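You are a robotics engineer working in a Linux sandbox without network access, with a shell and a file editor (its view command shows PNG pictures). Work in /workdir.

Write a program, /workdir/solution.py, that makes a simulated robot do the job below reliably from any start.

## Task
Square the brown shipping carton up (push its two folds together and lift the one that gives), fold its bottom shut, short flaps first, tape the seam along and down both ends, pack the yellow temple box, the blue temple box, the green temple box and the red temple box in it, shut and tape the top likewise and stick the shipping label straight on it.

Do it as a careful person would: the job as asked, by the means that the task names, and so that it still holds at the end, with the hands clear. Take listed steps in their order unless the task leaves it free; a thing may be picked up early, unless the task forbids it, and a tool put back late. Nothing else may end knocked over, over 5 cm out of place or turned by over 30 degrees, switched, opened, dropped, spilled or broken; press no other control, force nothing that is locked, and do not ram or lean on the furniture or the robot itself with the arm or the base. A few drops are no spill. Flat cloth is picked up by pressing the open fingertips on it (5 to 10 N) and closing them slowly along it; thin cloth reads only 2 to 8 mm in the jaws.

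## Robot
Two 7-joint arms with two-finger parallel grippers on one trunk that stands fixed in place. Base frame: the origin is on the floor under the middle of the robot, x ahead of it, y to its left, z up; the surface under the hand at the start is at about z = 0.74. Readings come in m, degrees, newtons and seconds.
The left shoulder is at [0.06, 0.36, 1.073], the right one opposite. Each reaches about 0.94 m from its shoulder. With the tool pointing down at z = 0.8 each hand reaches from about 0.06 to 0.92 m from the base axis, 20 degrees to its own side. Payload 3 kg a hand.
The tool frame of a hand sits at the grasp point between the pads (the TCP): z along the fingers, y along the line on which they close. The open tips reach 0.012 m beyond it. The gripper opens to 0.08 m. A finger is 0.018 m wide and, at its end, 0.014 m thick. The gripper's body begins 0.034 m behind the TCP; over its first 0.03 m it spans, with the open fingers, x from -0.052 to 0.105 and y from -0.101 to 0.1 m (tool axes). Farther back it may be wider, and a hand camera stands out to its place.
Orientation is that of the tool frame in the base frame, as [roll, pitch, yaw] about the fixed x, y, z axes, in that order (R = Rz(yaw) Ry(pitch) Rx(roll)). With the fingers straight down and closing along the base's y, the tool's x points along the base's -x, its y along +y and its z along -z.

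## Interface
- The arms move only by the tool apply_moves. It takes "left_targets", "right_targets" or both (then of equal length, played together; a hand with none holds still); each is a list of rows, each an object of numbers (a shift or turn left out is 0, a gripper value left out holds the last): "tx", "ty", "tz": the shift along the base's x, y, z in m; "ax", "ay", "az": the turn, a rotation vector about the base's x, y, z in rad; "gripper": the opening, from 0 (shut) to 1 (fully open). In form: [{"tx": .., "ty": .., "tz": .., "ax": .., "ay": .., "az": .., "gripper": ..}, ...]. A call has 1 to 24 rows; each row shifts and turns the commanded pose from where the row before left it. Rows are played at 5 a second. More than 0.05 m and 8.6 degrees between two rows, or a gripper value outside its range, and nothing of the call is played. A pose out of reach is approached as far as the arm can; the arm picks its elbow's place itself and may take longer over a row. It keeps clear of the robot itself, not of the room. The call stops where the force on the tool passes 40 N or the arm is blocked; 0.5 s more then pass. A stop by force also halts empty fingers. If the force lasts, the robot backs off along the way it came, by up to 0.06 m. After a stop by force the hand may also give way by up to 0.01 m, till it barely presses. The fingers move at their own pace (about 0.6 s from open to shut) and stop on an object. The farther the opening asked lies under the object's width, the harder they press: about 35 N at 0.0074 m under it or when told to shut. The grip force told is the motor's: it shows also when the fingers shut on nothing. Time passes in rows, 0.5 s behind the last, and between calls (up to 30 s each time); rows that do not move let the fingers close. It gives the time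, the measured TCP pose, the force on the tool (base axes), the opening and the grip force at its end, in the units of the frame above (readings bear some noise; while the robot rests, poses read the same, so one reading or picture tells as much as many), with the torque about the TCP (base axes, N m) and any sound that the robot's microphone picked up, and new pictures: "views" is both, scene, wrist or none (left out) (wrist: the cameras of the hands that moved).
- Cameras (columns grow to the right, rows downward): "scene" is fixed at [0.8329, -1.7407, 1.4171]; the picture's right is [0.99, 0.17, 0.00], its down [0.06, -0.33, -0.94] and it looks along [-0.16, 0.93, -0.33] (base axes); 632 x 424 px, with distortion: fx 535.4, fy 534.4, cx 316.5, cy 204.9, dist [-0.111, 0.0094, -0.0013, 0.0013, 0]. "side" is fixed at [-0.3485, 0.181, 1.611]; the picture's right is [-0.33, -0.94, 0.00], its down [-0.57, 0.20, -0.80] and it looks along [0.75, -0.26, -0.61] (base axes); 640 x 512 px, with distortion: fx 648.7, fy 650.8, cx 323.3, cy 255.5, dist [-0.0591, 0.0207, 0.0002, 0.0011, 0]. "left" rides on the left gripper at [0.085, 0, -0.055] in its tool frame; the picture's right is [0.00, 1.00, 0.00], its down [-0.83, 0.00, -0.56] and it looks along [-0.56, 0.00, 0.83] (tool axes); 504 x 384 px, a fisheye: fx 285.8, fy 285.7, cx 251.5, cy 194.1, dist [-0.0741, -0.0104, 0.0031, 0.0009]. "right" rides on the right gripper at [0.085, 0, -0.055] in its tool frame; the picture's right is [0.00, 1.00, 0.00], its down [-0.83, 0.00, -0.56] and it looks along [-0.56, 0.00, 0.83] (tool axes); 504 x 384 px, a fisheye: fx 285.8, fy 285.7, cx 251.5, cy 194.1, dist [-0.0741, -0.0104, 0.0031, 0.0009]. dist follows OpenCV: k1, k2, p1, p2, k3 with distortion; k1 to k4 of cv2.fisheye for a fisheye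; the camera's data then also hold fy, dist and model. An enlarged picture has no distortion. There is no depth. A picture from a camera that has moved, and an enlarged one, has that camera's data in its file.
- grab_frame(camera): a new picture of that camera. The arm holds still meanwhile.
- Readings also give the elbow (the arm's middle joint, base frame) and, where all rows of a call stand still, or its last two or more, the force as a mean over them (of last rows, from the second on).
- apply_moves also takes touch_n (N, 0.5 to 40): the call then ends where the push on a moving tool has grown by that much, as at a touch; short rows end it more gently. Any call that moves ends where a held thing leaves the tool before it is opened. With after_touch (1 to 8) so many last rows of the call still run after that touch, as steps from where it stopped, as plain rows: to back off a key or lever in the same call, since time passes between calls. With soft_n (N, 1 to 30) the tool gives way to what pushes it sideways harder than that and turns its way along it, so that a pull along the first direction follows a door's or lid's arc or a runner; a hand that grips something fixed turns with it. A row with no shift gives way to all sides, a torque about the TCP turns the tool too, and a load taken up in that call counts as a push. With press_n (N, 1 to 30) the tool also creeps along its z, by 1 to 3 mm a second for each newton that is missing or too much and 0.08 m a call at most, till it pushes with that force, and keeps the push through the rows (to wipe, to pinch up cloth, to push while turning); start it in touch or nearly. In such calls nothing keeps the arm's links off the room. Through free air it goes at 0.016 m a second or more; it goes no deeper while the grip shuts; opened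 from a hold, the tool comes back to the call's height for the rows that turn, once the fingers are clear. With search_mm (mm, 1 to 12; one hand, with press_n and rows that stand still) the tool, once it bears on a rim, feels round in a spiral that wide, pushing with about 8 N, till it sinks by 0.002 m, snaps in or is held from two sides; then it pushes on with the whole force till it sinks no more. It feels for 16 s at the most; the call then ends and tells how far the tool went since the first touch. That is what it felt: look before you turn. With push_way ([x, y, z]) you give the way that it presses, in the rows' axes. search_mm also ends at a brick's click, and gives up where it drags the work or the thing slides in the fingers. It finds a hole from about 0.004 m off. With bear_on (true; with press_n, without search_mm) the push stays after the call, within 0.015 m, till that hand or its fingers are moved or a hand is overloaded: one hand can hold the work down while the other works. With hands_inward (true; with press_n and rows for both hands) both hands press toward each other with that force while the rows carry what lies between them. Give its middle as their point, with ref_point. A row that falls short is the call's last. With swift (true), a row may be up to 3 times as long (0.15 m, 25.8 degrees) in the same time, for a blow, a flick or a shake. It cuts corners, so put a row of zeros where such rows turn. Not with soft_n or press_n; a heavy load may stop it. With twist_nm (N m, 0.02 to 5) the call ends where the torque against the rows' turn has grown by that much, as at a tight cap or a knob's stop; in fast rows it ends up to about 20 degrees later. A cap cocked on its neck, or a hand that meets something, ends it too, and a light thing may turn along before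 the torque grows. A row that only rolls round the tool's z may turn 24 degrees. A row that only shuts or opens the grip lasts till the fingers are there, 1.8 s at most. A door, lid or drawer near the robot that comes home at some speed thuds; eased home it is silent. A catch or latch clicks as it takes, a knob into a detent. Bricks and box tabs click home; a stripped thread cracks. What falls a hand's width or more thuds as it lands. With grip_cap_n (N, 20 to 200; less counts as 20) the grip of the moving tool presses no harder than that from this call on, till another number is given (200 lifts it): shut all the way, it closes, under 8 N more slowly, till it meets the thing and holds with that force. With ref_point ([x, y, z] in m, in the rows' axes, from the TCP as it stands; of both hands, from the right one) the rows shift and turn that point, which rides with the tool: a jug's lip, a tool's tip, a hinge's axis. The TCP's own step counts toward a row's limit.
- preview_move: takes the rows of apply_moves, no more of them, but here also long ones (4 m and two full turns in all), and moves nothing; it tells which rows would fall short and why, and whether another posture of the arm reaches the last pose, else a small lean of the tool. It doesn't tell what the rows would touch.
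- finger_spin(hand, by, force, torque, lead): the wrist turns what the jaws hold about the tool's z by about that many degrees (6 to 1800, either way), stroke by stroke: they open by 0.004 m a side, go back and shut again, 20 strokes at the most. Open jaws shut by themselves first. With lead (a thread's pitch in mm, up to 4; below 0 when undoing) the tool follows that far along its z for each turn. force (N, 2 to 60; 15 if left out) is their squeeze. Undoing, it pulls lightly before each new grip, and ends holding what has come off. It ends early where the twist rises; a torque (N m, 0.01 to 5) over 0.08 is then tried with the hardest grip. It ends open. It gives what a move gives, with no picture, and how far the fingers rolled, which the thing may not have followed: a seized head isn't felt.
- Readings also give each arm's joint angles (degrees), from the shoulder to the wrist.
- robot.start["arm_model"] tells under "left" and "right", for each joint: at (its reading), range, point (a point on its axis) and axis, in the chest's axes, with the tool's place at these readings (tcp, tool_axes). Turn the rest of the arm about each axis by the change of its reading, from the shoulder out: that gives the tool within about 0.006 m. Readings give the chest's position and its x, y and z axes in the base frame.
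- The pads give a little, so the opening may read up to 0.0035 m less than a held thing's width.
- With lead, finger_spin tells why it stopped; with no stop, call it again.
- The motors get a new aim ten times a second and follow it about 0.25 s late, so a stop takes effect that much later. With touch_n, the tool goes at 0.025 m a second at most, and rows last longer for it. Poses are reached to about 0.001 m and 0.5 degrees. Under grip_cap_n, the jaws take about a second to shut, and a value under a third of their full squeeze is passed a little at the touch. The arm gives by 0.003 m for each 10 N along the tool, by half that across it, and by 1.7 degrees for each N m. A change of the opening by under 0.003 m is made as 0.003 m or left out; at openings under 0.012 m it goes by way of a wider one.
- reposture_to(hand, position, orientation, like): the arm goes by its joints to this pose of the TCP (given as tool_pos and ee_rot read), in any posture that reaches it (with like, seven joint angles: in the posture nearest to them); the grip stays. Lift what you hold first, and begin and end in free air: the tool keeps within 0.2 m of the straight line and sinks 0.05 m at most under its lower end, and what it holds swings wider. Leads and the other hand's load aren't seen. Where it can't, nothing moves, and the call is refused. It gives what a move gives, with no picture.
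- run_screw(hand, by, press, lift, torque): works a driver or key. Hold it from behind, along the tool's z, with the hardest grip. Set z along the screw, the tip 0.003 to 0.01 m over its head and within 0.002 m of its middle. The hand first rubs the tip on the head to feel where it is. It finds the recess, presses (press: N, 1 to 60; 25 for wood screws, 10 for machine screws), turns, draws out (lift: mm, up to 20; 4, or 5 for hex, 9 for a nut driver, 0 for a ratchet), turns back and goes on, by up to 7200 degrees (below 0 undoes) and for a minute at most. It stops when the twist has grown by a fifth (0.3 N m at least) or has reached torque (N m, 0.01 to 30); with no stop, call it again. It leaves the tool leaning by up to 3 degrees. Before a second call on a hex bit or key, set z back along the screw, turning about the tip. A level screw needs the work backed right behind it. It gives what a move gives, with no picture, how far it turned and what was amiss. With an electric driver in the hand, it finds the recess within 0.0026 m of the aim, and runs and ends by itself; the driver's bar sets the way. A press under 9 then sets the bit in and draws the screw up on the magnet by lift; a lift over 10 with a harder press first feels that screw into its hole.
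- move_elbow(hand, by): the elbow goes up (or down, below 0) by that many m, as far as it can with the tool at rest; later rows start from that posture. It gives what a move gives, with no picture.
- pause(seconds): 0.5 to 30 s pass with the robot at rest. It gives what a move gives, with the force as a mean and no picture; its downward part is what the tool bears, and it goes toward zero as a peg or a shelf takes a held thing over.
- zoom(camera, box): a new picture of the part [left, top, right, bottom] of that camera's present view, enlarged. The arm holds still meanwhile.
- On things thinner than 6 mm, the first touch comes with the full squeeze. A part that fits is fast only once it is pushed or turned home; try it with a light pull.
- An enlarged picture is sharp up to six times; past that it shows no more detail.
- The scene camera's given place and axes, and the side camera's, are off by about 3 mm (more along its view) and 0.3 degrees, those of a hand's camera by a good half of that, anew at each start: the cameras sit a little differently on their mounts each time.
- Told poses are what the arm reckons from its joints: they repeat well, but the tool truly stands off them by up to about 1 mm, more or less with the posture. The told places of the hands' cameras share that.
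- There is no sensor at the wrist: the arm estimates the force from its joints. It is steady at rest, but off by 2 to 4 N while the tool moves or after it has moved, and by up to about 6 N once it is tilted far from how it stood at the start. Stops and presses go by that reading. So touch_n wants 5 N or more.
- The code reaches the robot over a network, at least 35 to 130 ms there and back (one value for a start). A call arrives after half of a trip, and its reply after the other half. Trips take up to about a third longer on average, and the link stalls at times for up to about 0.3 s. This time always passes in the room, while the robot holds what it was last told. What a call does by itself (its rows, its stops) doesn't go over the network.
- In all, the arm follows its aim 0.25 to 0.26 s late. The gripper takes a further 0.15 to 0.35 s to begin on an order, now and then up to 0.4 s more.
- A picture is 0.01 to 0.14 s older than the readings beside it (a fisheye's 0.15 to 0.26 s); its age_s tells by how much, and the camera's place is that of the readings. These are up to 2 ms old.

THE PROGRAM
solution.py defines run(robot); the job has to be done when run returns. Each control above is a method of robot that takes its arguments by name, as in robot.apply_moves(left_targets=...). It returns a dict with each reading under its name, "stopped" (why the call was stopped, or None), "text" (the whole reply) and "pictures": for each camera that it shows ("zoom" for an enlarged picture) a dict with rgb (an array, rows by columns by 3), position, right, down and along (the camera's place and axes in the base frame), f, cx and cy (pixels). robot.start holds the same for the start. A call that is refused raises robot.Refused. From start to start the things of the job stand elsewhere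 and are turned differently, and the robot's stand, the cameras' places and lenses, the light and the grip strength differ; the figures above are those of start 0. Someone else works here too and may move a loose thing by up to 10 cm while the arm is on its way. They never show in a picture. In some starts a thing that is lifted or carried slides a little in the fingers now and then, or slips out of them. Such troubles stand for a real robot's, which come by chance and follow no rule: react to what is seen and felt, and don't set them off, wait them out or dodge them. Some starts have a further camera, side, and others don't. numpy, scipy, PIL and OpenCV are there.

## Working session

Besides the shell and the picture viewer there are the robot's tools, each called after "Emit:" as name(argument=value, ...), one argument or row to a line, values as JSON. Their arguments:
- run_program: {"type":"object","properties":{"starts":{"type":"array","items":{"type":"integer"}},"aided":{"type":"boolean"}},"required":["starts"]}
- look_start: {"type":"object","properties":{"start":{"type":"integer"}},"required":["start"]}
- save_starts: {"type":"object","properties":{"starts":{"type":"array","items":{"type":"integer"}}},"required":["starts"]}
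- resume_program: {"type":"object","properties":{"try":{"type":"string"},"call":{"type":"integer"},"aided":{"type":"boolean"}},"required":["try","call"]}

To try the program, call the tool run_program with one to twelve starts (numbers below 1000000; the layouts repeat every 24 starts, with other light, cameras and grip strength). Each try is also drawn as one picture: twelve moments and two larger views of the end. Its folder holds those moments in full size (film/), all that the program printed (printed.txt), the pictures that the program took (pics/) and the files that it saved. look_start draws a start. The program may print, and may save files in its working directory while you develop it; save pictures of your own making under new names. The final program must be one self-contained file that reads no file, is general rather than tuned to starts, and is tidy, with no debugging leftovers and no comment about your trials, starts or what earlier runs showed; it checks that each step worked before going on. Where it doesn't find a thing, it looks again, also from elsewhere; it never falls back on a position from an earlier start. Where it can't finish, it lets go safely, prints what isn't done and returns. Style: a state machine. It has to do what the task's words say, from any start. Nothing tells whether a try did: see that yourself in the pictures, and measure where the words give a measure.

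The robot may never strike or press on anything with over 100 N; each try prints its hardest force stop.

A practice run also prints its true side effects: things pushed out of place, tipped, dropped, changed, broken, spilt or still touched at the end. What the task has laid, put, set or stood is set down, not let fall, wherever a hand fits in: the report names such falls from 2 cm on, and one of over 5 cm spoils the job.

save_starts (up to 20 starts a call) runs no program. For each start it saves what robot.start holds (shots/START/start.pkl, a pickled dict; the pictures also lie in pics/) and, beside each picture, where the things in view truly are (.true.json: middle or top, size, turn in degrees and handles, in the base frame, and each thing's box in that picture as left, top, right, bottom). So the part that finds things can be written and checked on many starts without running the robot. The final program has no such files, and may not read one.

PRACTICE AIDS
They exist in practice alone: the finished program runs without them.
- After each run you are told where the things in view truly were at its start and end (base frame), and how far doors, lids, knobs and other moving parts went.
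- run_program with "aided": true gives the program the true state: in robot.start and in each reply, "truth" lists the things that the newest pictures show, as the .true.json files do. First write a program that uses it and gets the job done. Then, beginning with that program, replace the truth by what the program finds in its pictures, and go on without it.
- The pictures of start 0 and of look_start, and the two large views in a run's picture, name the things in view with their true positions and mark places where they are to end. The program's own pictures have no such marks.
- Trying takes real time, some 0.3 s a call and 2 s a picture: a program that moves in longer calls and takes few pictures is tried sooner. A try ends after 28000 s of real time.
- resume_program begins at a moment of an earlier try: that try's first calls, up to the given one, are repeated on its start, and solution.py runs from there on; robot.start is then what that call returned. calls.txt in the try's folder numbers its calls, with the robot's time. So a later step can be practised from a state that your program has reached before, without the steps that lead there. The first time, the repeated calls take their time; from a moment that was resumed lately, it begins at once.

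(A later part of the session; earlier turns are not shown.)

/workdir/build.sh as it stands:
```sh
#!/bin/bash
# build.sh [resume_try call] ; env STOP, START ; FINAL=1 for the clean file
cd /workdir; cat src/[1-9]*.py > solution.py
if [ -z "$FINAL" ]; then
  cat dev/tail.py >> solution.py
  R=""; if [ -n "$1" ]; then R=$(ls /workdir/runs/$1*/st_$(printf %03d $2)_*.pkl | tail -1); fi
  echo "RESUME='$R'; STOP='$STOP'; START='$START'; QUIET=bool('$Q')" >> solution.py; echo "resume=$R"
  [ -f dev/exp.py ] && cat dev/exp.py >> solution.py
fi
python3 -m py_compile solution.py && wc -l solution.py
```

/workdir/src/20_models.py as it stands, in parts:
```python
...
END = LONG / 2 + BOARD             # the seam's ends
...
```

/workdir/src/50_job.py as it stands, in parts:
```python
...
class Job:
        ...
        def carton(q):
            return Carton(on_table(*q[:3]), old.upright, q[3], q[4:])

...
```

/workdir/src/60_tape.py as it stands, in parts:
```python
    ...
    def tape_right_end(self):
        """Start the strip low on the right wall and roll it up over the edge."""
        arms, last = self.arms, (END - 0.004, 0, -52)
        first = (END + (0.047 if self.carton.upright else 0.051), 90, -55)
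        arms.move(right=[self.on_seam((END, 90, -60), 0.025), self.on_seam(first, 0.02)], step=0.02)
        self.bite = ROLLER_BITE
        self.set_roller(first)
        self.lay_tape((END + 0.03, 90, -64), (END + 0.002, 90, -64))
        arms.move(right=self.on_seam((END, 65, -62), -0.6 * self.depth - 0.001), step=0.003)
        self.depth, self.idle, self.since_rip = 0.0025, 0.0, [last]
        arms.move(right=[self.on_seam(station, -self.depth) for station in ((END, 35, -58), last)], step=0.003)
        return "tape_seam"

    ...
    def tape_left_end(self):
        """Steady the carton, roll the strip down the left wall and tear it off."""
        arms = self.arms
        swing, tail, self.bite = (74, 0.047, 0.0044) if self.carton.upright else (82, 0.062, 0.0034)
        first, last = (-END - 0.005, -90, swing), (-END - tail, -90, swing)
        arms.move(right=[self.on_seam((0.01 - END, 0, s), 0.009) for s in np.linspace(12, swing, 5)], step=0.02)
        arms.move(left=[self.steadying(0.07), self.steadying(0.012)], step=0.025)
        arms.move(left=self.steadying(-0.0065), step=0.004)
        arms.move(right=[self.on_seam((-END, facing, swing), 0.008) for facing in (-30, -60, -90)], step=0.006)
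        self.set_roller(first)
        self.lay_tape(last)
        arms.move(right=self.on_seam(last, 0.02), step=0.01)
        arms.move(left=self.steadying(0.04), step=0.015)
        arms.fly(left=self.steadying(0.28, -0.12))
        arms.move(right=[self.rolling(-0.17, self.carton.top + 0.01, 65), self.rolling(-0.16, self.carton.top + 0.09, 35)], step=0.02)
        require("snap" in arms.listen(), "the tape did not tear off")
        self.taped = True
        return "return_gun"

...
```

```bash
cd /workdir; python3 - <<'E'
p='src/60_tape.py'; s=open(p).read()
s=s.replace('''        arms, last = self.arms, (END - 0.004, 0, -52)
        first = (END + (0.047 if self.carton.upright else 0.051), 90, -55)
''','''        arms, first, last = self.arms, (END + 0.051, 90, -55), (END - 0.004, 0, -52)
''')
s=s.replace("(74, 0.047, 0.0044) if","(79, 0.055, 0.0039) if")
open(p,'w').write(s)
E
Q=1 ./build.sh; rm -rf hist/src_080; cp -r src hist/src_080
```

```text
resume=
2045 solution.py
```

Emit:
run_program(
  starts=[44,35,37,47,36,46],
  aided=true,
)

```text
start 44: the program ran to its end; ended at 1398 s after 738 calls; force stops 0; side effects: none; picture: runs/080_start44/film.png
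truly, at the start (base frame, m): brown shipping carton middle [0.624, -0.3, 0.742], turned -30.0 degrees; yellow temple box middle [0.453, -0.145, 0.757], turned -146.0 degrees; brown shipping carton inside top [0.602, -0.339, 0.828], turned -30.0 degrees; blue temple box middle [0.495, 0.017, 0.757], turned 143.0 degrees; green temple box middle [0.58, -0.048, 0.757], turned 44.0 degrees; red temple box middle [0.378, -0.081, 0.757], turned -138.0 degrees; shipping label middle [0.618, 0.087, 0.815], turned -30.0 degrees; brown shipping carton left bottom flap middle [0.549, -0.361, 0.749], turned to 0.0 degrees (shut 90.0, open 0.0); brown shipping carton left wall middle [0.594, -0.283, 0.749], turned to 2.0 degrees (shut 90.0, open 0.0); label feeder middle [0.63, 0.11, 0.777], turned -30.0 degrees; brown shipping carton front bottom flap middle [0.578, -0.382, 0.742], turned to 0.0 degrees (shut 90.0, open 0.0); brown shipping carton left top flap middle [0.639, -0.205, 0.749], turned to 0.0 degrees (shut 90.0, open 0.0); brown shipping carton front top flap middle [0.671, -0.219, 0.742], turned to 0.0 degrees (shut 90.0, open 0.0)
truly, at the end (base frame, m): brown shipping carton middle [0.662, -0.216, 0.792], turned -61.0 degrees; yellow temple box middle [0.552, -0.169, 0.764], turned -148.0 degrees; brown shipping carton inside top [0.586, -0.257, 0.748], turned -61.0 degrees; blue temple box middle [0.645, -0.335, 0.764], turned -152.0 degrees; green temple box middle [0.575, -0.204, 0.764], turned 32.0 degrees; red temple box middle [0.607, -0.264, 0.76], turned -149.0 degrees; shipping label middle [0.618, 0.087, 0.815], turned -30.0 degrees; brown shipping carton back top flap middle [0.513, -0.304, 0.886], turned to 0.5 degrees (shut 90.0, open 0.0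); brown shipping carton right top flap middle [0.624, -0.33, 0.842], turned to 85.9 degrees (shut 90.0, open 0.0); brown shipping carton back wall middle [0.513, -0.304, 0.792], turned to 92.1 degrees (shut 90.0, open 0.0); brown shipping carton right wall middle [0.646, -0.367, 0.792], turned to 87.9 degrees (shut 90.0, open 0.0); brown shipping carton front top flap middle [0.632, -0.232, 0.869], turned to 52.4 degrees (shut 90.0, open 0.0); brown shipping carton left top flap middle [0.551, -0.19, 0.84], turned to 88.9 degrees (shut 90.0, open 0.0); brown shipping carton right bottom flap middle [0.624, -0.33, 0.745], turned to 89.7 degrees (shut 90.0, open 0.0); brown shipping carton back bottom flap middle [0.551, -0.284, 0.742], turned to 90.0 degrees (shut 90.0, open 0.0)
truly, parts that move: brown shipping carton left bottom flap turns from 90 (shut) to 0 (open) degrees: 0 at the start, -0.4 to 130.7 on the way, 89.7 at the end; brown shipping carton left wall turns from 90 (shut) to 0 (open) degrees: 2 at the start, 2 to 132.2 on the way, 87.9 at the end; brown shipping carton front bottom flap turns from 90 (shut) to 0 (open) degrees: 0 at the start, -1.4 to 90.3 on the way, 90 at the end; brown shipping carton left top flap turns from 90 (shut) to 0 (open) degrees: 0 at the start, -0.6 to 131.5 on the way, 88.9 at the end; brown shipping carton front top flap turns from 90 (shut) to 0 (open) degrees: 0 at the start, -2.3 to 90.3 on the way, 52.4 at the end; brown shipping carton back bottom flap turns from 90 (shut) to 0 (open) degrees: 0 at the start, -5 to 90.3 on the way, 90 at the end; brown shipping carton back wall turns from 90 (shut) to 0 (open) degrees: 178 at the start, 47.8 to 178 on the way, 92.1 at the end; brown shipping carton right bottom flap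 turns from 90 (shut) to 0 (open) degrees: -0 at the start, -0.4 to 131.9 on the way, 89.7 at the end
214 TROUBLE place_box stopped in row 8 (right hand): the held thing left the tool; the commanded pose is now the measured one ['place_box:1585', 'move:664']
427 TROUBLE tape_right_end the roller finds no firm board ['tape_right_end:1209', 'lt:1994']
515 TROUBLE tape_seam the tape does not stick ['tape_seam:1220', 'lt:1994']
585 TROUBLE tape_right_end the tape does not stick ['tape_right_end:1209', 'lt:1994']
654 TROUBLE tape_right_end the tape does not stick ['tape_right_end:1209', 'lt:1994']
724 TROUBLE tape_right_end the tape does not stick ['tape_right_end:1209', 'lt:1994']
738 end None real=1806 ['tape its top', 'put the tape gun back', 'stick the label on straight'] {'take_gun': 6, 'pick_box': 7, 'shift_box': 2}

start 35: the program ran to its end; ended at 1066 s after 514 calls; force stops 0; side effects: none; picture: runs/080_start35/film.png
truly, at the start (base frame, m): brown shipping carton middle [0.6, -0.248, 0.742], turned -35.0 degrees; yellow temple box middle [0.459, -0.131, 0.757], turned 36.0 degrees; brown shipping carton inside top [0.574, -0.284, 0.828], turned -35.0 degrees; blue temple box middle [0.405, -0.039, 0.757], turned 21.0 degrees; green temple box middle [0.549, 0.019, 0.757], turned 18.0 degrees; red temple box middle [0.708, -0.021, 0.757], turned -27.0 degrees; shipping label middle [0.628, 0.159, 0.815], turned -59.0 degrees; brown shipping carton left bottom flap middle [0.519, -0.301, 0.749], turned to 0.0 degrees (shut 90.0, open 0.0); brown shipping carton front bottom flap middle [0.546, -0.325, 0.742], turned to 0.0 degrees (shut 90.0, open 0.0); label feeder middle [0.651, 0.173, 0.777], turned -59.0 degrees; brown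 shipping carton back bottom flap middle [0.684, -0.423, 0.752], turned to 0.0 degrees (shut 90.0, open 0.0); brown shipping carton left wall middle [0.571, -0.228, 0.749], turned to 2.0 degrees (shut 90.0, open 0.0); brown shipping carton right bottom flap middle [0.715, -0.44, 0.745], turned to -0.0 degrees (shut 90.0, open 0.0); brown shipping carton back wall middle [0.739, -0.346, 0.752], turned to 178.0 degrees (shut 90.0, open 0.0); brown shipping carton right wall middle [0.767, -0.367, 0.745], turned to 2.0 degrees (shut 90.0, open 0.0); brown shipping carton left top flap middle [0.623, -0.154, 0.749], turned to 0.0 degrees (shut 90.0, open 0.0)
truly, at the end (base frame, m): brown shipping carton middle [0.696, -0.185, 0.792], turned -61.0 degrees; yellow temple box middle [0.589, -0.139, 0.764], turned 31.0 degrees; brown shipping carton inside top [0.62, -0.228, 0.748], turned -61.0 degrees; blue temple box middle [0.681, -0.307, 0.764], turned 29.0 degrees; green temple box middle [0.663, -0.269, 0.764], turned 29.0 degrees; red temple box middle [0.631, -0.209, 0.762], turned 29.0 degrees; shipping label middle [0.665, -0.222, 0.845], turned 29.0 degrees; brown shipping carton right top flap middle [0.659, -0.299, 0.839], turned to 89.9 degrees (shut 90.0, open 0.0); brown shipping carton back top flap middle [0.584, -0.253, 0.843], turned to 89.9 degrees (shut 90.0, open 0.0); brown shipping carton back wall middle [0.546, -0.274, 0.792], turned to 91.6 degrees (shut 90.0, open 0.0); brown shipping carton right wall middle [0.681, -0.336, 0.792], turned to 88.4 degrees (shut 90.0, open 0.0); brown shipping carton front top flap middle [0.658, -0.206, 0.843], turned to 90.1 degrees (shut 90.0, open 0.0); brown shipping carton left top flap middle [0.584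, -0.16, 0.839], turned to 89.9 degrees (shut 90.0, open 0.0)
truly, parts that move: brown shipping carton left bottom flap turns from 90 (shut) to 0 (open) degrees: 0 at the start, 0 to 131.1 on the way, 89.7 at the end; brown shipping carton front bottom flap turns from 90 (shut) to 0 (open) degrees: 0 at the start, -1.5 to 90.3 on the way, 90 at the end; brown shipping carton back bottom flap turns from 90 (shut) to 0 (open) degrees: 0 at the start, -5.1 to 90.3 on the way, 90 at the end; brown shipping carton left wall turns from 90 (shut) to 0 (open) degrees: 2 at the start, 2 to 131.9 on the way, 88.4 at the end; brown shipping carton right bottom flap turns from 90 (shut) to 0 (open) degrees: -0 at the start, -0.5 to 131.5 on the way, 89.7 at the end; brown shipping carton back wall turns from 90 (shut) to 0 (open) degrees: 178 at the start, 48.1 to 178 on the way, 91.6 at the end; brown shipping carton right wall turns from 90 (shut) to 0 (open) degrees: 2 at the start, 2 to 131.9 on the way, 88.4 at the end; brown shipping carton left top flap turns from 90 (shut) to 0 (open) degrees: 0 at the start, -0.5 to 132.2 on the way, 89.9 at the end
514 end None real=1208 [] {'take_gun': 2, 'pick_box': 5, 'shift_box': 1}

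start 37: the program ran to its end; ended at 1070 s after 498 calls; force stops 0; side effects: none; picture: runs/080_start37/film.png
truly, at the start (base frame, m): brown shipping carton middle [0.574, -0.239, 0.742], turned -45.0 degrees; yellow temple box middle [0.404, -0.193, 0.757], turned 51.0 degrees; brown shipping carton inside top [0.543, -0.271, 0.828], turned -45.0 degrees; blue temple box middle [0.284, -0.128, 0.757], turned 143.0 degrees; green temple box middle [0.493, -0.059, 0.757], turned 46.0 degrees; red temple box middle [0.436, -0.002, 0.757], turned 43.0 degrees; shipping label middle [0.564, 0.069, 0.815], turned -45.0 degrees; label feeder middle [0.582, 0.087, 0.777], turned -45.0 degrees; brown shipping carton left top flap middle [0.613, -0.151, 0.749], turned to 0.0 degrees (shut 90.0, open 0.0); carton leaflet middle [0.831, -0.116, 0.888], turned -45.0 degrees; brown shipping carton left bottom flap middle [0.486, -0.278, 0.749], turned to 0.0 degrees (shut 90.0, open 0.0); brown shipping carton front bottom flap middle [0.508, -0.305, 0.742], turned to 0.0 degrees (shut 90.0, open 0.0); brown shipping carton front top flap middle [0.641, -0.173, 0.742], turned to 0.0 degrees (shut 90.0, open 0.0); brown shipping carton left wall middle [0.549, -0.214, 0.749], turned to 2.0 degrees (shut 90.0, open 0.0); brown shipping carton back bottom flap middle [0.628, -0.425, 0.752], turned to 0.0 degrees (shut 90.0, open 0.0); brown shipping carton right bottom flap middle [0.656, -0.448, 0.745], turned to -0.0 degrees (shut 90.0, open 0.0)
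truly, at the end (base frame, m): brown shipping carton middle [0.632, -0.251, 0.792], turned -61.0 degrees; yellow temple box middle [0.523, -0.204, 0.764], turned 34.0 degrees; brown shipping carton inside top [0.556, -0.293, 0.748], turned -61.0 degrees; blue temple box middle [0.616, -0.371, 0.764], turned 27.0 degrees; green temple box middle [0.594, -0.335, 0.764], turned -153.0 degrees; red temple box middle [0.563, -0.269, 0.762], turned 31.0 degrees; shipping label middle [0.602, -0.286, 0.845], turned 29.0 degrees; brown shipping carton right top flap middle [0.594, -0.365, 0.839], turned to 89.8 degrees (shut 90.0, open 0.0); brown shipping carton back top flap middle [0.52, -0.319, 0.843], turned to 89.9 degrees (shut 90.0, open 0.0); brown shipping carton right wall middle [0.616, -0.402, 0.792], turned to 87.9 degrees (shut 90.0, open 0.0); brown shipping carton back wall middle [0.482, -0.34, 0.792], turned to 92.1 degrees (shut 90.0, open 0.0); brown shipping carton front top flap middle [0.594, -0.272, 0.843], turned to 90.1 degrees (shut 90.0, open 0.0); brown shipping carton left top flap middle [0.52, -0.226, 0.839], turned to 89.8 degrees (shut 90.0, open 0.0); brown shipping carton right bottom flap middle [0.594, -0.365, 0.745], turned to 89.7 degrees (shut 90.0, open 0.0); brown shipping carton back bottom flap middle [0.52, -0.319, 0.742], turned to 90.0 degrees (shut 90.0, open 0.0)
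truly, parts that move: brown shipping carton left top flap turns from 90 (shut) to 0 (open) degrees: 0 at the start, -0.9 to 131.9 on the way, 89.8 at the end; brown shipping carton left bottom flap turns from 90 (shut) to 0 (open) degrees: 0 at the start, -0.6 to 128.6 on the way, 89.7 at the end; brown shipping carton front bottom flap turns from 90 (shut) to 0 (open) degrees: 0 at the start, -1.5 to 90.3 on the way, 90 at the end; brown shipping carton front top flap turns from 90 (shut) to 0 (open) degrees: 0 at the start, -2.9 to 90.3 on the way, 90.1 at the end; brown shipping carton left wall turns from 90 (shut) to 0 (open) degrees: 2 at the start, 2 to 132.6 on the way, 87.9 at the end; brown shipping carton back bottom flap turns from 90 (shut) to 0 (open) degrees: 0 at the start, -5.3 to 90.3 on the way, 90 at the end; brown shipping carton right bottom flap turns from 90 (shut) to 0 (open) degrees: -0 at the start, -0.2 to 131.8 on the way, 89.7 at the end; brown shipping carton back wall turns from 90 (shut) to 0 (open) degrees: 178 at the start, 47.4 to 178 on the way, 92.1 at the end
498 end None real=1181 [] {'take_gun': 2, 'pick_box': 4}

start 47: the program ran to its end; ended at 1219 s after 571 calls; force stops 0; side effects: none; picture: runs/080_start47/film.png
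truly, at the start (base frame, m): brown shipping carton middle [0.563, -0.256, 0.742], turned -31.0 degrees; yellow temple box middle [0.42, -0.16, 0.757], turned 46.0 degrees; brown shipping carton inside top [0.54, -0.294, 0.828], turned -31.0 degrees; blue temple box middle [0.346, -0.053, 0.757], turned 41.0 degrees; green temple box middle [0.529, -0.051, 0.757], turned 49.0 degrees; red temple box middle [0.47, 0.061, 0.757], turned -21.0 degrees; shipping label middle [0.571, 0.098, 0.815], turned -46.0 degrees; label feeder middle [0.59, 0.116, 0.777], turned -46.0 degrees; brown shipping carton left bottom flap middle [0.487, -0.315, 0.749], turned to 0.0 degrees (shut 90.0, open 0.0); brown shipping carton front bottom flap middle [0.515, -0.336, 0.742], turned to 0.0 degrees (shut 90.0, open 0.0); brown shipping carton left wall middle [0.533, -0.238, 0.749], turned to 2.0 degrees (shut 90.0, open 0.0); brown shipping carton back bottom flap middle [0.66, -0.424, 0.752], turned to 0.0 degrees (shut 90.0, open 0.0); brown shipping carton back wall middle [0.709, -0.344, 0.752], turned to 178.0 degrees (shut 90.0, open 0.0); brown shipping carton left top flap middle [0.58, -0.161, 0.749], turned to 0.0 degrees (shut 90.0, open 0.0); brown shipping carton right bottom flap middle [0.692, -0.439, 0.745], turned to -0.0 degrees (shut 90.0, open 0.0); brown shipping carton front top flap middle [0.612, -0.176, 0.742], turned to 0.0 degrees (shut 90.0, open 0.0)
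truly, at the end (base frame, m): brown shipping carton middle [0.665, -0.218, 0.792], turned -60.0 degrees; yellow temple box middle [0.554, -0.172, 0.764], turned 34.0 degrees; brown shipping carton inside top [0.589, -0.26, 0.748], turned -60.0 degrees; blue temple box middle [0.652, -0.337, 0.764], turned 28.0 degrees; green temple box middle [0.631, -0.301, 0.764], turned 28.0 degrees; red temple box middle [0.595, -0.237, 0.762], turned 31.0 degrees; shipping label middle [0.636, -0.253, 0.845], turned 30.0 degrees; brown shipping carton right top flap middle [0.628, -0.332, 0.839], turned to 89.9 degrees (shut 90.0, open 0.0); brown shipping carton back top flap middle [0.554, -0.286, 0.843], turned to 90.0 degrees (shut 90.0, open 0.0); brown shipping carton back wall middle [0.516, -0.307, 0.792], turned to 91.7 degrees (shut 90.0, open 0.0); brown shipping carton right wall middle [0.651, -0.369, 0.792], turned to 88.3 degrees (shut 90.0, open 0.0); brown shipping carton front top flap middle [0.627, -0.239, 0.843], turned to 90.2 degrees (shut 90.0, open 0.0); brown shipping carton left top flap middle [0.553, -0.194, 0.839], turned to 89.9 degrees (shut 90.0, open 0.0); brown shipping carton back bottom flap middle [0.554, -0.286, 0.742], turned to 90.0 degrees (shut 90.0, open 0.0)
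truly, parts that move: brown shipping carton left bottom flap turns from 90 (shut) to 0 (open) degrees: 0 at the start, -0.5 to 132.9 on the way, 89.7 at the end; brown shipping carton front bottom flap turns from 90 (shut) to 0 (open) degrees: 0 at the start, -1.8 to 90.3 on the way, 90 at the end; brown shipping carton left wall turns from 90 (shut) to 0 (open) degrees: 2 at the start, 2 to 132 on the way, 88.3 at the end; brown shipping carton back bottom flap turns from 90 (shut) to 0 (open) degrees: 0 at the start, -5.1 to 90.3 on the way, 90 at the end; brown shipping carton back wall turns from 90 (shut) to 0 (open) degrees: 178 at the start, 48 to 178 on the way, 91.7 at the end; brown shipping carton left top flap turns from 90 (shut) to 0 (open) degrees: 0 at the start, -0.7 to 131.8 on the way, 89.9 at the end; brown shipping carton right bottom flap turns from 90 (shut) to 0 (open) degrees: -0 at the start, -4.5 to 132.2 on the way, 89.7 at the end; brown shipping carton front top flap turns from 90 (shut) to 0 (open) degrees: 0 at the start, -4.8 to 90.3 on the way, 90.2 at the end
41 TROUBLE square a pose is out of reach ['square:954', 'move:664']
56 TROUBLE square a pose is out of reach ['square:946', 'move:664']
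240 TROUBLE pick_box the yellow box is not in the jaws ['pick_box:1505', 'require:731']
571 end None real=1344 [] {'take_gun': 2, 'pick_box': 7, 'shift_box': 2}

start 36: the program ran to its end; ended at 1425 s after 760 calls; force stops 0; side effects: none; picture: runs/080_start36/film.png
truly, at the start (base frame, m): brown shipping carton middle [0.628, -0.2, 0.742], turned -34.0 degrees; yellow temple box middle [0.456, -0.097, 0.757], turned 40.0 degrees; brown shipping carton inside top [0.604, -0.237, 0.828], turned -34.0 degrees; blue temple box middle [0.365, -0.044, 0.757], turned -12.0 degrees; green temple box middle [0.564, -0.005, 0.757], turned 57.0 degrees; red temple box middle [0.488, 0.042, 0.757], turned 48.0 degrees; shipping label middle [0.618, 0.144, 0.815], turned -30.0 degrees; brown shipping carton left bottom flap middle [0.549, -0.255, 0.749], turned to 0.0 degrees (shut 90.0, open 0.0); label feeder middle [0.631, 0.166, 0.777], turned -30.0 degrees; brown shipping carton front bottom flap middle [0.576, -0.278, 0.742], turned to 0.0 degrees (shut 90.0, open 0.0); brown shipping carton left wall middle [0.599, -0.18, 0.749], turned to 2.0 degrees (shut 90.0, open 0.0); brown shipping carton back bottom flap middle [0.717, -0.372, 0.752], turned to 0.0 degrees (shut 90.0, open 0.0); brown shipping carton left top flap middle [0.649, -0.105, 0.749], turned to 0.0 degrees (shut 90.0, open 0.0); brown shipping carton right bottom flap middle [0.749, -0.388, 0.745], turned to -0.0 degrees (shut 90.0, open 0.0); brown shipping carton back wall middle [0.77, -0.294, 0.752], turned to 178.0 degrees (shut 90.0, open 0.0); brown shipping carton front top flap middle [0.681, -0.122, 0.742], turned to 0.0 degrees (shut 90.0, open 0.0)
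truly, at the end (base frame, m): brown shipping carton middle [0.699, -0.18, 0.792], turned -61.0 degrees; yellow temple box middle [0.59, -0.13, 0.764], turned 31.0 degrees; brown shipping carton inside top [0.623, -0.222, 0.748], turned -61.0 degrees; blue temple box middle [0.681, -0.3, 0.764], turned -152.0 degrees; green temple box middle [0.611, -0.166, 0.764], turned 31.0 degrees; red temple box middle [0.645, -0.228, 0.76], turned 31.0 degrees; shipping label middle [0.618, 0.144, 0.815], turned -30.0 degrees; brown shipping carton back top flap middle [0.55, -0.268, 0.886], turned to 0.5 degrees (shut 90.0, open 0.0); brown shipping carton right top flap middle [0.661, -0.293, 0.842], turned to 86.3 degrees (shut 90.0, open 0.0); brown shipping carton back wall middle [0.549, -0.269, 0.792], turned to 91.7 degrees (shut 90.0, open 0.0); brown shipping carton right wall middle [0.683, -0.331, 0.792], turned to 88.3 degrees (shut 90.0, open 0.0); brown shipping carton front top flap middle [0.669, -0.196, 0.869], turned to 52.5 degrees (shut 90.0, open 0.0)
truly, parts that move: brown shipping carton left bottom flap turns from 90 (shut) to 0 (open) degrees: 0 at the start, -0.1 to 131.6 on the way, 89.7 at the end; brown shipping carton front bottom flap turns from 90 (shut) to 0 (open) degrees: 0 at the start, -1.3 to 90.3 on the way, 90 at the end; brown shipping carton left wall turns from 90 (shut) to 0 (open) degrees: 2 at the start, 2 to 131.8 on the way, 88.3 at the end; brown shipping carton back bottom flap turns from 90 (shut) to 0 (open) degrees: 0 at the start, -5.4 to 90.4 on the way, 90 at the end; brown shipping carton left top flap turns from 90 (shut) to 0 (open) degrees: 0 at the start, -0.5 to 131.4 on the way, 88.7 at the end; brown shipping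 carton right bottom flap turns from 90 (shut) to 0 (open) degrees: -0 at the start, -0.1 to 131.4 on the way, 89.7 at the end; brown shipping carton back wall turns from 90 (shut) to 0 (open) degrees: 178 at the start, 48.2 to 178 on the way, 91.7 at the end; brown shipping carton front top flap turns from 90 (shut) to 0 (open) degrees: 0 at the start, -1.8 to 90.3 on the way, 52.5 at the end
409 TROUBLE tape_right_end the tape does not stick ['tape_right_end:1209', 'lt:1994']
480 TROUBLE tape_right_end the tape does not stick ['tape_right_end:1209', 'lt:1994']
602 TROUBLE tape_seam the tape does not stick ['tape_seam:1220', 'lt:1994']
674 TROUBLE tape_right_end the tape does not stick ['tape_right_end:1209', 'lt:1994']
746 TROUBLE tape_right_end the tape does not stick ['tape_right_end:1209', 'lt:1994']
760 end None real=1846 ['tape its top', 'put the tape gun back', 'stick the label on straight'] {'take_gun': 6, 'pick_box': 4}

start 46: the program ran to its end; ended at 1328 s after 715 calls; force stops 0; side effects: none; picture: runs/080_start46/film.png
truly, at the start (base frame, m): brown shipping carton middle [0.603, -0.212, 0.742], turned -47.0 degrees; yellow temple box middle [0.454, -0.101, 0.757], turned 38.0 degrees; brown shipping carton inside top [0.571, -0.242, 0.828], turned -47.0 degrees; blue temple box middle [0.399, -0.018, 0.757], turned 40.0 degrees; green temple box middle [0.547, 0.002, 0.757], turned -154.0 degrees; red temple box middle [0.52, 0.086, 0.757], turned -131.0 degrees; shipping label middle [0.638, 0.157, 0.815], turned -31.0 degrees; label feeder middle [0.651, 0.179, 0.777], turned -31.0 degrees; brown shipping carton left bottom flap middle [0.514, -0.248, 0.749], turned to 0.0 degrees (shut 90.0, open 0.0); brown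 shipping carton front bottom flap middle [0.535, -0.276, 0.742], turned to 0.0 degrees (shut 90.0, open 0.0); brown shipping carton left wall middle [0.579, -0.186, 0.749], turned to 2.0 degrees (shut 90.0, open 0.0); brown shipping carton back bottom flap middle [0.652, -0.4, 0.752], turned to 0.0 degrees (shut 90.0, open 0.0); brown shipping carton left top flap middle [0.644, -0.124, 0.749], turned to 0.0 degrees (shut 90.0, open 0.0); brown shipping carton front top flap middle [0.671, -0.147, 0.742], turned to 0.0 degrees (shut 90.0, open 0.0); brown shipping carton back wall middle [0.72, -0.335, 0.752], turned to 178.0 degrees (shut 90.0, open 0.0); carton leaflet middle [0.881, -0.034, 0.888], turned -41.0 degrees
truly, at the end (base frame, m): brown shipping carton middle [0.692, -0.186, 0.792], turned -60.0 degrees; yellow temple box middle [0.584, -0.141, 0.764], turned 31.0 degrees; brown shipping carton inside top [0.617, -0.229, 0.748], turned -60.0 degrees; blue temple box middle [0.678, -0.306, 0.764], turned 29.0 degrees; green temple box middle [0.658, -0.269, 0.764], turned -151.0 degrees; red temple box middle [0.625, -0.208, 0.762], turned 31.0 degrees; shipping label middle [0.638, 0.157, 0.815], turned -31.0 degrees; brown shipping carton back top flap middle [0.544, -0.275, 0.886], turned to 0.6 degrees (shut 90.0, open 0.0); brown shipping carton right top flap middle [0.657, -0.299, 0.842], turned to 86.4 degrees (shut 90.0, open 0.0); brown shipping carton back wall middle [0.544, -0.276, 0.792], turned to 91.5 degrees (shut 90.0, open 0.0); brown shipping carton right wall middle [0.679, -0.336, 0.792], turned to 88.5 degrees (shut 90.0, open 0.0); brown shipping carton front top flap middle [0.663, -0.203, 0.869], turned to 52.3 degrees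 (shut 90.0, open 0.0); brown shipping carton left top flap middle [0.58, -0.162, 0.84], turned to 88.5 degrees (shut 90.0, open 0.0)
truly, parts that move: brown shipping carton left bottom flap turns from 90 (shut) to 0 (open) degrees: 0 at the start, -0.3 to 129.9 on the way, 89.7 at the end; brown shipping carton front bottom flap turns from 90 (shut) to 0 (open) degrees: 0 at the start, -1.5 to 90.3 on the way, 90 at the end; brown shipping carton left wall turns from 90 (shut) to 0 (open) degrees: 2 at the start, 2 to 132 on the way, 88.5 at the end; brown shipping carton back bottom flap turns from 90 (shut) to 0 (open) degrees: 0 at the start, -5.1 to 90.3 on the way, 90 at the end; brown shipping carton left top flap turns from 90 (shut) to 0 (open) degrees: 0 at the start, -0.6 to 133 on the way, 88.5 at the end; brown shipping carton front top flap turns from 90 (shut) to 0 (open) degrees: 0 at the start, -1.4 to 90.3 on the way, 52.3 at the end; brown shipping carton back wall turns from 90 (shut) to 0 (open) degrees: 178 at the start, 48 to 178 on the way, 91.5 at the end; brown shipping carton right wall turns from 90 (shut) to 0 (open) degrees: 2 at the start, 2 to 132 on the way, 88.5 at the end
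413 TROUBLE tape_right_end the tape does not stick ['tape_right_end:1209', 'lt:1994']
485 TROUBLE tape_right_end the tape does not stick ['tape_right_end:1209', 'lt:1994']
559 TROUBLE tape_right_end the tape does not stick ['tape_right_end:1209', 'lt:1994']
630 TROUBLE tape_right_end the tape does not stick ['tape_right_end:1209', 'lt:1994']
701 TROUBLE tape_right_end the tape does not stick ['tape_right_end:1209', 'lt:1994']
715 end None real=1728 ['tape its top', 'put the tape gun back', 'stick the label on straight'] {'take_gun': 6, 'pick_box': 4}
```

```bash
cd /workdir; for s in 44 36 46 35 37 47; do n=$(grep " fold_long_flaps t" runs/080_start$s/out.txt | tail -1 | cut -d' ' -f1); echo "== $s"; grep -B1 -A1 "^$n fold_long_flaps t" runs/080_start$s/out.txt | cut -c1-140; sed -n "$((n+7)),$((n+9))p" runs/080_start$s/log.txt | sed 's/q\[[^]]*\]//; s/Kb90\|Fb90\|Lb90\|Rb90//g' | cut -c1-200; done
```

```text
== 44
  388 see d[1 0] y-61.4 sh92 fl[-1 73 1 72] s0.75 err[1 1] 0.4 Kb90 Lb90 Lt68 Lw88 Rt68 
388 fold_long_flaps t=797 real=875
  402 see d[-1 -2] y-61.5 sh92 fl[90 90 90 90] s0.76 err[3 3] 0.5 Kb90 Fb90 Ft90 Lb90 Lt90 Lw88 Rt90 
395 apply_moves t=814.6 r[520 -331 948] F[1 2 -1] w0.0     |   Ft90  Lt90 Lw88  Rt90  cart[-2 1] 0.4
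396 apply_moves t=819.9 r[594 -291 870] F[0 -0 -0] w0.0     |   Ft90  Lt90 Lw88  Rt90  cart[-2 1] 0.4
397 apply_moves t=821.3 r[601 -287 863] F[-1 -1 14] w0.0     |  Kt7  Ft90  Lt90 Lw88  Rt90  cart[-2 1] 0.4
== 36
  338 see d[2 1] y-60.9 sh91 fl[-0 73 2 71] s0.79 err[-1 -1] -0.1 Kb90 Lb90 Lt68 Lw88 Rt69 
338 fold_long_flaps t=714 real=747
  352 see d[-2 -3] y-60.0 sh92 fl[90 90 90 90] s0.76 err[3 2] -1.0 Kb90 Fb90 Ft90 Lb90 Lt90 Lw88 Rt90 
345 apply_moves t=732.7 r[562 -296 948] F[1 1 2] w0.0     |   Ft89  Lt90 Lw88  Rt90  cart[-3 -1] -0.1
346 apply_moves t=738.1 r[634 -256 870] F[-0 1 0] w0.0     |   Ft90  Lt90 Lw88  Rt90  cart[-3 -1] -0.1
347 apply_moves t=739.5 r[642 -251 864] F[-2 1 16] w0.0     |  Kt7  Ft89  Lt90 Lw88  Rt90  cart[-3 -1] -0.1
== 46
  341 see d[1 0] y-60.8 sh91 fl[-1 75 2 71] s0.73 err[-3 1] 0.8 Kb90 Lb90 Lt68 Lw89 Rt68 
341 fold_long_flaps t=712 real=758
  355 see d[-3 -3] y-60.0 sh91 fl[90 90 90 90] s0.72 err[2 3] 0.0 Kb90 Fb90 Ft90 Lb90 Lt90 Lw89 Rt90 
348 apply_moves t=729.3 r[554 -302 949] F[-1 1 2] w0.0     |   Ft90  Lt90 Lw89  Rt90  cart[-4 0] 0.8
349 apply_moves t=734.7 r[626 -262 870] F[-2 1 2] w0.0     |   Ft90  Lt90 Lw89  Rt90  cart[-4 0] 0.8
350 apply_moves t=736.1 r[634 -257 864] F[-1 1 17] w0.0     |  Kt6  Ft90  Lt90 Lw89  Rt90  cart[-4 0] 0.8
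== 35
  352 see d[1 0] y-61.4 sh91 fl[-0 70 2 72] s0.84 err[-2 1] 0.4 Kb90 Lb90 Lt68 Lw88 Rt69 
352 fold_long_flaps t=719 real=775
  366 see d[-3 -2] y-61.3 sh92 fl[90 90 90 90] s0.86 err[1 2] 0.3 Kb90 Kt90 Fb90 Ft90 Lb90 Lt90 Lw88 Rt90 
359 apply_moves t=736.4 r[556 -301 949] F[0 2 -1] w0.0     |   Ft89  Lt90 Lw88  Rt90  cart[-5 -0] 0.4
360 apply_moves t=741.7 r[630 -260 873] F[3 1 3] w0.0     |  Kt80  Ft89  Lt90 Lw88  Rt90  cart[-5 -0] 0.4
361 apply_moves t=743.1 r[635 -258 857] F[-5 -1 5] w0.0     |  Kt90  Ft90  Lt90 Lw88  Rt90  cart[-5 -0] 0.4
== 37
  337 see d[0 0] y-61.3 sh91 fl[-1 72 0 72] s0.84 err[-0 -1] 0.3 Kb90 Lb90 Lt68 Lw88 Rt68 
337 fold_long_flaps t=723 real=761
  351 see d[-0 -2] y-61.3 sh92 fl[90 90 90 90] s0.99 err[1 1] 0.3 Kb90 Kt90 Fb90 Ft90 Lb90 Lt90 Lw88 Rt90 
344 apply_moves t=741.3 r[493 -363 948] F[-0 0 -0] w0.0     |   Ft90  Lt90 Lw88 Rt90  cart[-3 -1] 0.3
345 apply_moves t=746.7 r[567 -323 872] F[2 1 6] w0.0     |  Kt80  Ft90  Lt90 Lw88  Rt90  cart[-3 -1] 0.3
346 apply_moves t=748.1 r[571 -321 857] F[-5 -2 6] w0.0     |  Kt90  Ft90  Lt90 Lw88  Rt90  cart[-3 -1] 0.3
== 47
  415 see d[-0 0] y-60.6 sh91 fl[-1 73 0 71] s0.78 err[-3 -1] -0.4 Kb90 Lb90 Lt68 Lw88 Rt68 
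415 fold_long_flaps t=875 real=932
  429 see d[-2 -1] y-60.4 sh91 fl[90 90 90 90] s0.97 err[1 0] -0.6 Kb90 Kt90 Fb90 Ft90 Lb90 Lt90 Lw88 Rt90 
422 apply_moves t=894.6 r[527 -332 948] F[0 -1 3] w0.0     |   Ft90  Lt90 Lw88  Rt90  cart[-3 -1] -0.4
423 apply_moves t=900.1 r[601 -291 872] F[2 -1 6] w0.0     |  Kt80  Ft90  Lt90 Lw88  Rt90  cart[-3 -1] -0.4
424 apply_moves t=901.5 r[605 -289 857] F[-6 -4 8] w0.0     |  Kt90  Ft90  Lt90 Lw88  Rt90  cart[-3 -1] -0.4
```

```bash
cd /workdir; sed -n 1,200p src/30_vision.py
```

```text
# ---------------------------------------------------------------- vision

FINGER_ROW, BODY_ROW = 252, 360    # the hand's own fingers and its body show below these rows

# A colour is a range of hues and a saturation, in logarithmic chroma against the robot's white.
COLOURS = {"brown": (36, 70, 0.40), "yellow": (71, 100, 0.90), "green": (130, 175, 0.62),
           "blue": (195, 240, 0.58), "red": (-2, 22, 0.85), "orange": (22, 74, 1.02)}


def white_of(picture):
    """The colour of the hand's white body, which fills the bottom of its camera's picture."""
    return np.median(picture["rgb"][-12:-2, 200:300].reshape(-1, 3), axis=0)


class Shot:
    """A picture of a hand camera, with the solids that may hide things in it."""

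    def __init__(self, picture, white, hiding=(), last_row=FINGER_ROW):
        self.picture, self.white, self.hiding, self.last_row = picture, white, list(hiding), last_row
        self.pose = Pose(picture["position"], np.column_stack([picture[k] for k in ("right", "down", "along")]))

    def colours_at(self, points):
        """The picture at a grid of points in space, and where it shows them."""
        cam, c = self.picture, self.pose.local(points)
        radius = np.hypot(c[..., 0], c[..., 1]) + 1e-12
        angle = np.arctan2(radius, c[..., 2])
        scale = angle * np.polyval([*cam["dist"][::-1], 1], angle ** 2) / radius
        u = (cam["cx"] + cam["f"] * scale * c[..., 0]).astype(np.float32)
        v = (cam["cy"] + cam["fy"] * scale * c[..., 1]).astype(np.float32)
        rgb = cv2.GaussianBlur(cam["rgb"].astype(np.float32), (0, 0), 0.7)
        shown = ((u > 1) & (u < rgb.shape[1] - 2) & (v > 1) & (v < self.last_row)
                 & (np.hypot(u - cam["cx"], v - cam["cy"]) < 0.505 * rgb.shape[1]))
        return cv2.remap(rgb, u, v, cv2.INTER_LINEAR), shown


class Patch:
    """Part of a shot, resampled at a grid of points in space."""

    def __init__(self, shot, points):
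        self.points = points
        rgb, self.shown = shot.colours_at(points)
        level = np.log((rgb + 4) / (shot.white + 4))
        self.warm, self.yellowish = level[..., 0] - level[..., 1], level[..., 1] - level[..., 2]
        self.hue = np.degrees(np.arctan2(self.yellowish, self.warm))
        self.saturation = np.hypot(self.warm, self.yellowish)
        self.light = (rgb / shot.white).max(axis=-1)

    def evidence(self, colour):
        """From 1 where the colour shows to -1 where it does not; 0 where that can't be told."""
        low, high, full = COLOURS[colour]
        fits = np.abs(wrap(self.hue - (low + high) / 2)) < (high - low) / 2
        weight = np.clip(4 * self.saturation / full - 2, -1, 1)
        weight = np.where(fits, weight * (self.saturation < 1.8 * full), np.where(weight < 0, -1.0, -0.5))
        return (weight * np.clip(self.light / 0.08 - 1, 0, 1) * self.shown).astype(np.float32)

    def blobs(self, mask):
        """The pixels of each connected part of a mask, largest first."""
        mask = cv2.morphologyEx(mask.astype(np.uint8), cv2.MORPH_OPEN, np.ones((2, 2), np.uint8))
        count, labels, stats, _ = cv2.connectedComponentsWithStats(mask)
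        return [labels == i for i in sorted(range(1, count), key=lambda i: -stats[i, cv2.CC_STAT_AREA])[:8]]


class Plan(Patch):
    """A shot laid onto a level plane around a place."""
    CELL = 0.002

    def __init__(self, shot, middle, half):
        steps = np.arange(-half, half, self.CELL)
        x, y = np.meshgrid(steps, steps)
        super().__init__(shot, middle + np.dstack([x, y, 0 * x]))

    def rectangles(self, mask):
        """For each blob: its middle, its long side's bearing, its length and its width."""
        for blob in self.blobs(mask):
            middle, size, angle = cv2.minAreaRect(self.points[blob][:, :2].astype(np.float32))
            yield np.array(middle), angle + 90 * (size[1] > size[0]), max(size), min(size)


class View(Patch):
    """A shot as a pinhole camera would take it that is aimed at a ball in space."""
    SIZE = 560

    def __init__(self, shot, middle, radius, rim=0.0):
        along = unit(middle - shot.pose.p)
        right = unit(np.cross(shot.pose.R[:, 1], along))
        self.pose = Pose(shot.pose.p, np.column_stack([right, np.cross(along, right), along]))
        self.focal = self.SIZE / 2 / np.tan(np.arcsin(min(radius / np.linalg.norm(middle - shot.pose.p), 0.85)))
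        self.enlarged = self.focal / shot.picture["f"]
        self.zoom = shot.picture["f"] / np.linalg.norm(middle - shot.pose.p)      # camera pixels in a metre
        self.blur = max(1.5, rim * self.zoom)      # an outline can't be told within so many of them
        steps = (np.arange(self.SIZE) - self.SIZE / 2) / self.focal
        x, y = np.meshgrid(steps, steps)
        super().__init__(shot, self.pose(np.dstack([x, y, 1 + 0 * x])))
        self.shown &= self.outline(shot.hiding) == 0

    def outline(self, shapes):
        """The mask of convex shapes, each given by its points."""
        mask = np.zeros((self.SIZE, self.SIZE), np.uint8)
        for points in shapes:
            c = self.pose.local(points)
            if c[:, 2].max() > 0.02:
                pixels = c[:, :2] / np.maximum(c[:, 2:], 0.02) * self.focal + self.SIZE / 2
                cv2.fillConvexPoly(mask, cv2.convexHull(np.round(pixels * 16).astype(np.int32)), 1, shift=4)
        return mask

    def filled(self, weight, shapes):
        """Evidence with the white sticker inside a thing's coloured rim counted as the thing."""
        inside = self.outline(shapes) > 0
        parts = [b & inside for b in self.blobs(weight > 0.3) if (b & inside).sum() > 0.4 * b.sum()]
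        if not parts:
            return weight
        core = hull_of(parts)
        paper = np.percentile(self.light[core], 95)
        white = cv2.morphologyEx(((self.light > 0.8 * paper) & (self.saturation < 0.2)).astype(np.uint8),
                                 cv2.MORPH_CLOSE, self.brush(2))
        stickers = [b for b in self.blobs(white) if (b & core).sum() > 0.35 * b.sum() and (b & inside).sum() > 0.97 * b.sum()]
        whole = hull_of(parts + [cv2.dilate(b.astype(np.uint8), self.brush(0.003 * self.zoom)) > 0 for b in stickers])
        return np.where((cv2.erode(whole.astype(np.uint8), self.brush(0.5)) > 0) & self.shown, np.float32(1), weight)

    def brush(self, radius):
        """A disc with a radius in the camera's own pixels."""
        return cv2.getStructuringElement(cv2.MORPH_ELLIPSE, (2 * int(radius * self.enlarged + 0.5) + 1,) * 2)


def hull_of(masks):
    hull = np.zeros(masks[0].shape, np.uint8)
    cv2.fillConvexPoly(hull, cv2.convexHull(cv2.findNonZero(np.any(masks, axis=0).astype(np.uint8))), 1)
    return hull > 0


def fit(sights, model, guess, spread, pull=0.0, rounds=22):
    """The numbers for which the model's outline covers the most evidence in the sights, which are
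    pairs of a view and its evidence; `pull` holds each number to its guess. It also gives how well
    the two sides of the outline agree with the evidence, from -1 to 1."""
    guess, spread = np.array(guess, float), np.array(spread, float)

    def gain(step):
        shapes, total = model(guess + step * spread), 0.0
        for view, weight in sights:
            mask = view.outline(shapes)
            total += cv2.mean(weight, mask)[0] * cv2.countNonZero(mask)
        return total - np.sum(pull * step ** 2)

    random = np.random.default_rng(0)
    n = len(guess)
    mean, cov, best = np.zeros(n), np.eye(n), (gain(np.zeros(n)), np.zeros(n))
    for _ in range(rounds + 2 * n):
        steps = random.multivariate_normal(mean, cov, 16 + 4 * n)
        gains = np.array([gain(step) for step in steps])
        elite = steps[np.argsort(-gains)[:len(steps) // 4]]
        cov = 0.5 * cov + 0.5 * (elite - mean).T @ (elite - mean) / len(elite)
        mean = elite.mean(axis=0)
        best = max(best, (gains.max(), elite[0]), key=lambda pair: pair[0])
    numbers = guess + best[1] * spread
    return numbers, agreement(sights, model(numbers))


def agreement(sights, shapes):
    """The lesser of how well a band inside and one outside the outline's blur fit the evidence."""
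    inner, outer, pixels = [], [], 0
    for view, weight in sights:
        mask, near, far = view.outline(shapes), view.brush(view.blur), view.brush(view.blur + 3)
        inner.append(weight[(cv2.erode(mask, near) > cv2.erode(mask, far)) & view.shown])
        outer.append(-weight[(cv2.dilate(mask, near) < cv2.dilate(mask, far)) & view.shown])
        pixels += min(len(inner[-1]), len(outer[-1])) / view.enlarged ** 2
    return min(np.concatenate(inner).mean(), np.concatenate(outer).mean()) if pixels > 150 else -1.0


def carton_sights(shots, middle, radius):
    views = [View(shot, middle, radius, BOARD) for shot in shots]      # the board's cut edges are dark
    return [(view, view.evidence("brown")) for view in views]


def find_flat_carton(shot, near):
    plan = Plan(shot, vec(*near[:2], TABLE_Z + 0.006), 0.6)
    for middle, angle, length, width in plan.rectangles(plan.evidence("brown") > 0.3):
        if length > 0.3 and width > 0.18:
            yaw = bearing(middle) - 45 + wrap(angle - bearing(middle) + 45, 180)
            guess = on_table(*middle, yaw)
            sights = carton_sights([shot], guess.p, 0.3)
            found, score = fit(sights, lambda q: corners_of(lying_carton(on_table(*q), 2)),
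                               (*guess(-SHORT / 2, 0, 0)[:2], yaw), (0.02, 0.02, 5))
            if score > 0.45:
                return on_table(*found)
    return None


def find_table(shot, carton):
    """A pose on the table's front edge, before the flat carton, with x along the edge."""
    plan = Plan(shot, carton(0.085, -0.1, 0), 0.4)
    place = carton.local(plan.points)
    plain = plan.shown & (plan.saturation < 0.25) & (plan.light > 0.15)
    tint = cv2.GaussianBlur(plan.warm - plan.yellowish, (0, 0), 1.5)
    beside = plain & (np.abs(place[..., 1]) < 0.05) & (np.abs(np.abs(place[..., 0] - 0.085) - 0.23) < 0.02)
    if not beside.any():
        return None
    weight = np.where(np.abs(tint - np.median(tint[beside])) < 0.08, 1, -1)
    use = plain & (np.abs(place[..., 0] - 0.085) < 0.33) & (place[..., 1] < 0.05)
    points, weight, best = plan.points[use] - carton.p, weight[use], (0, 0, 0)
    for yaw in carton.yaw + np.arange(-25, 25, 0.5):
```

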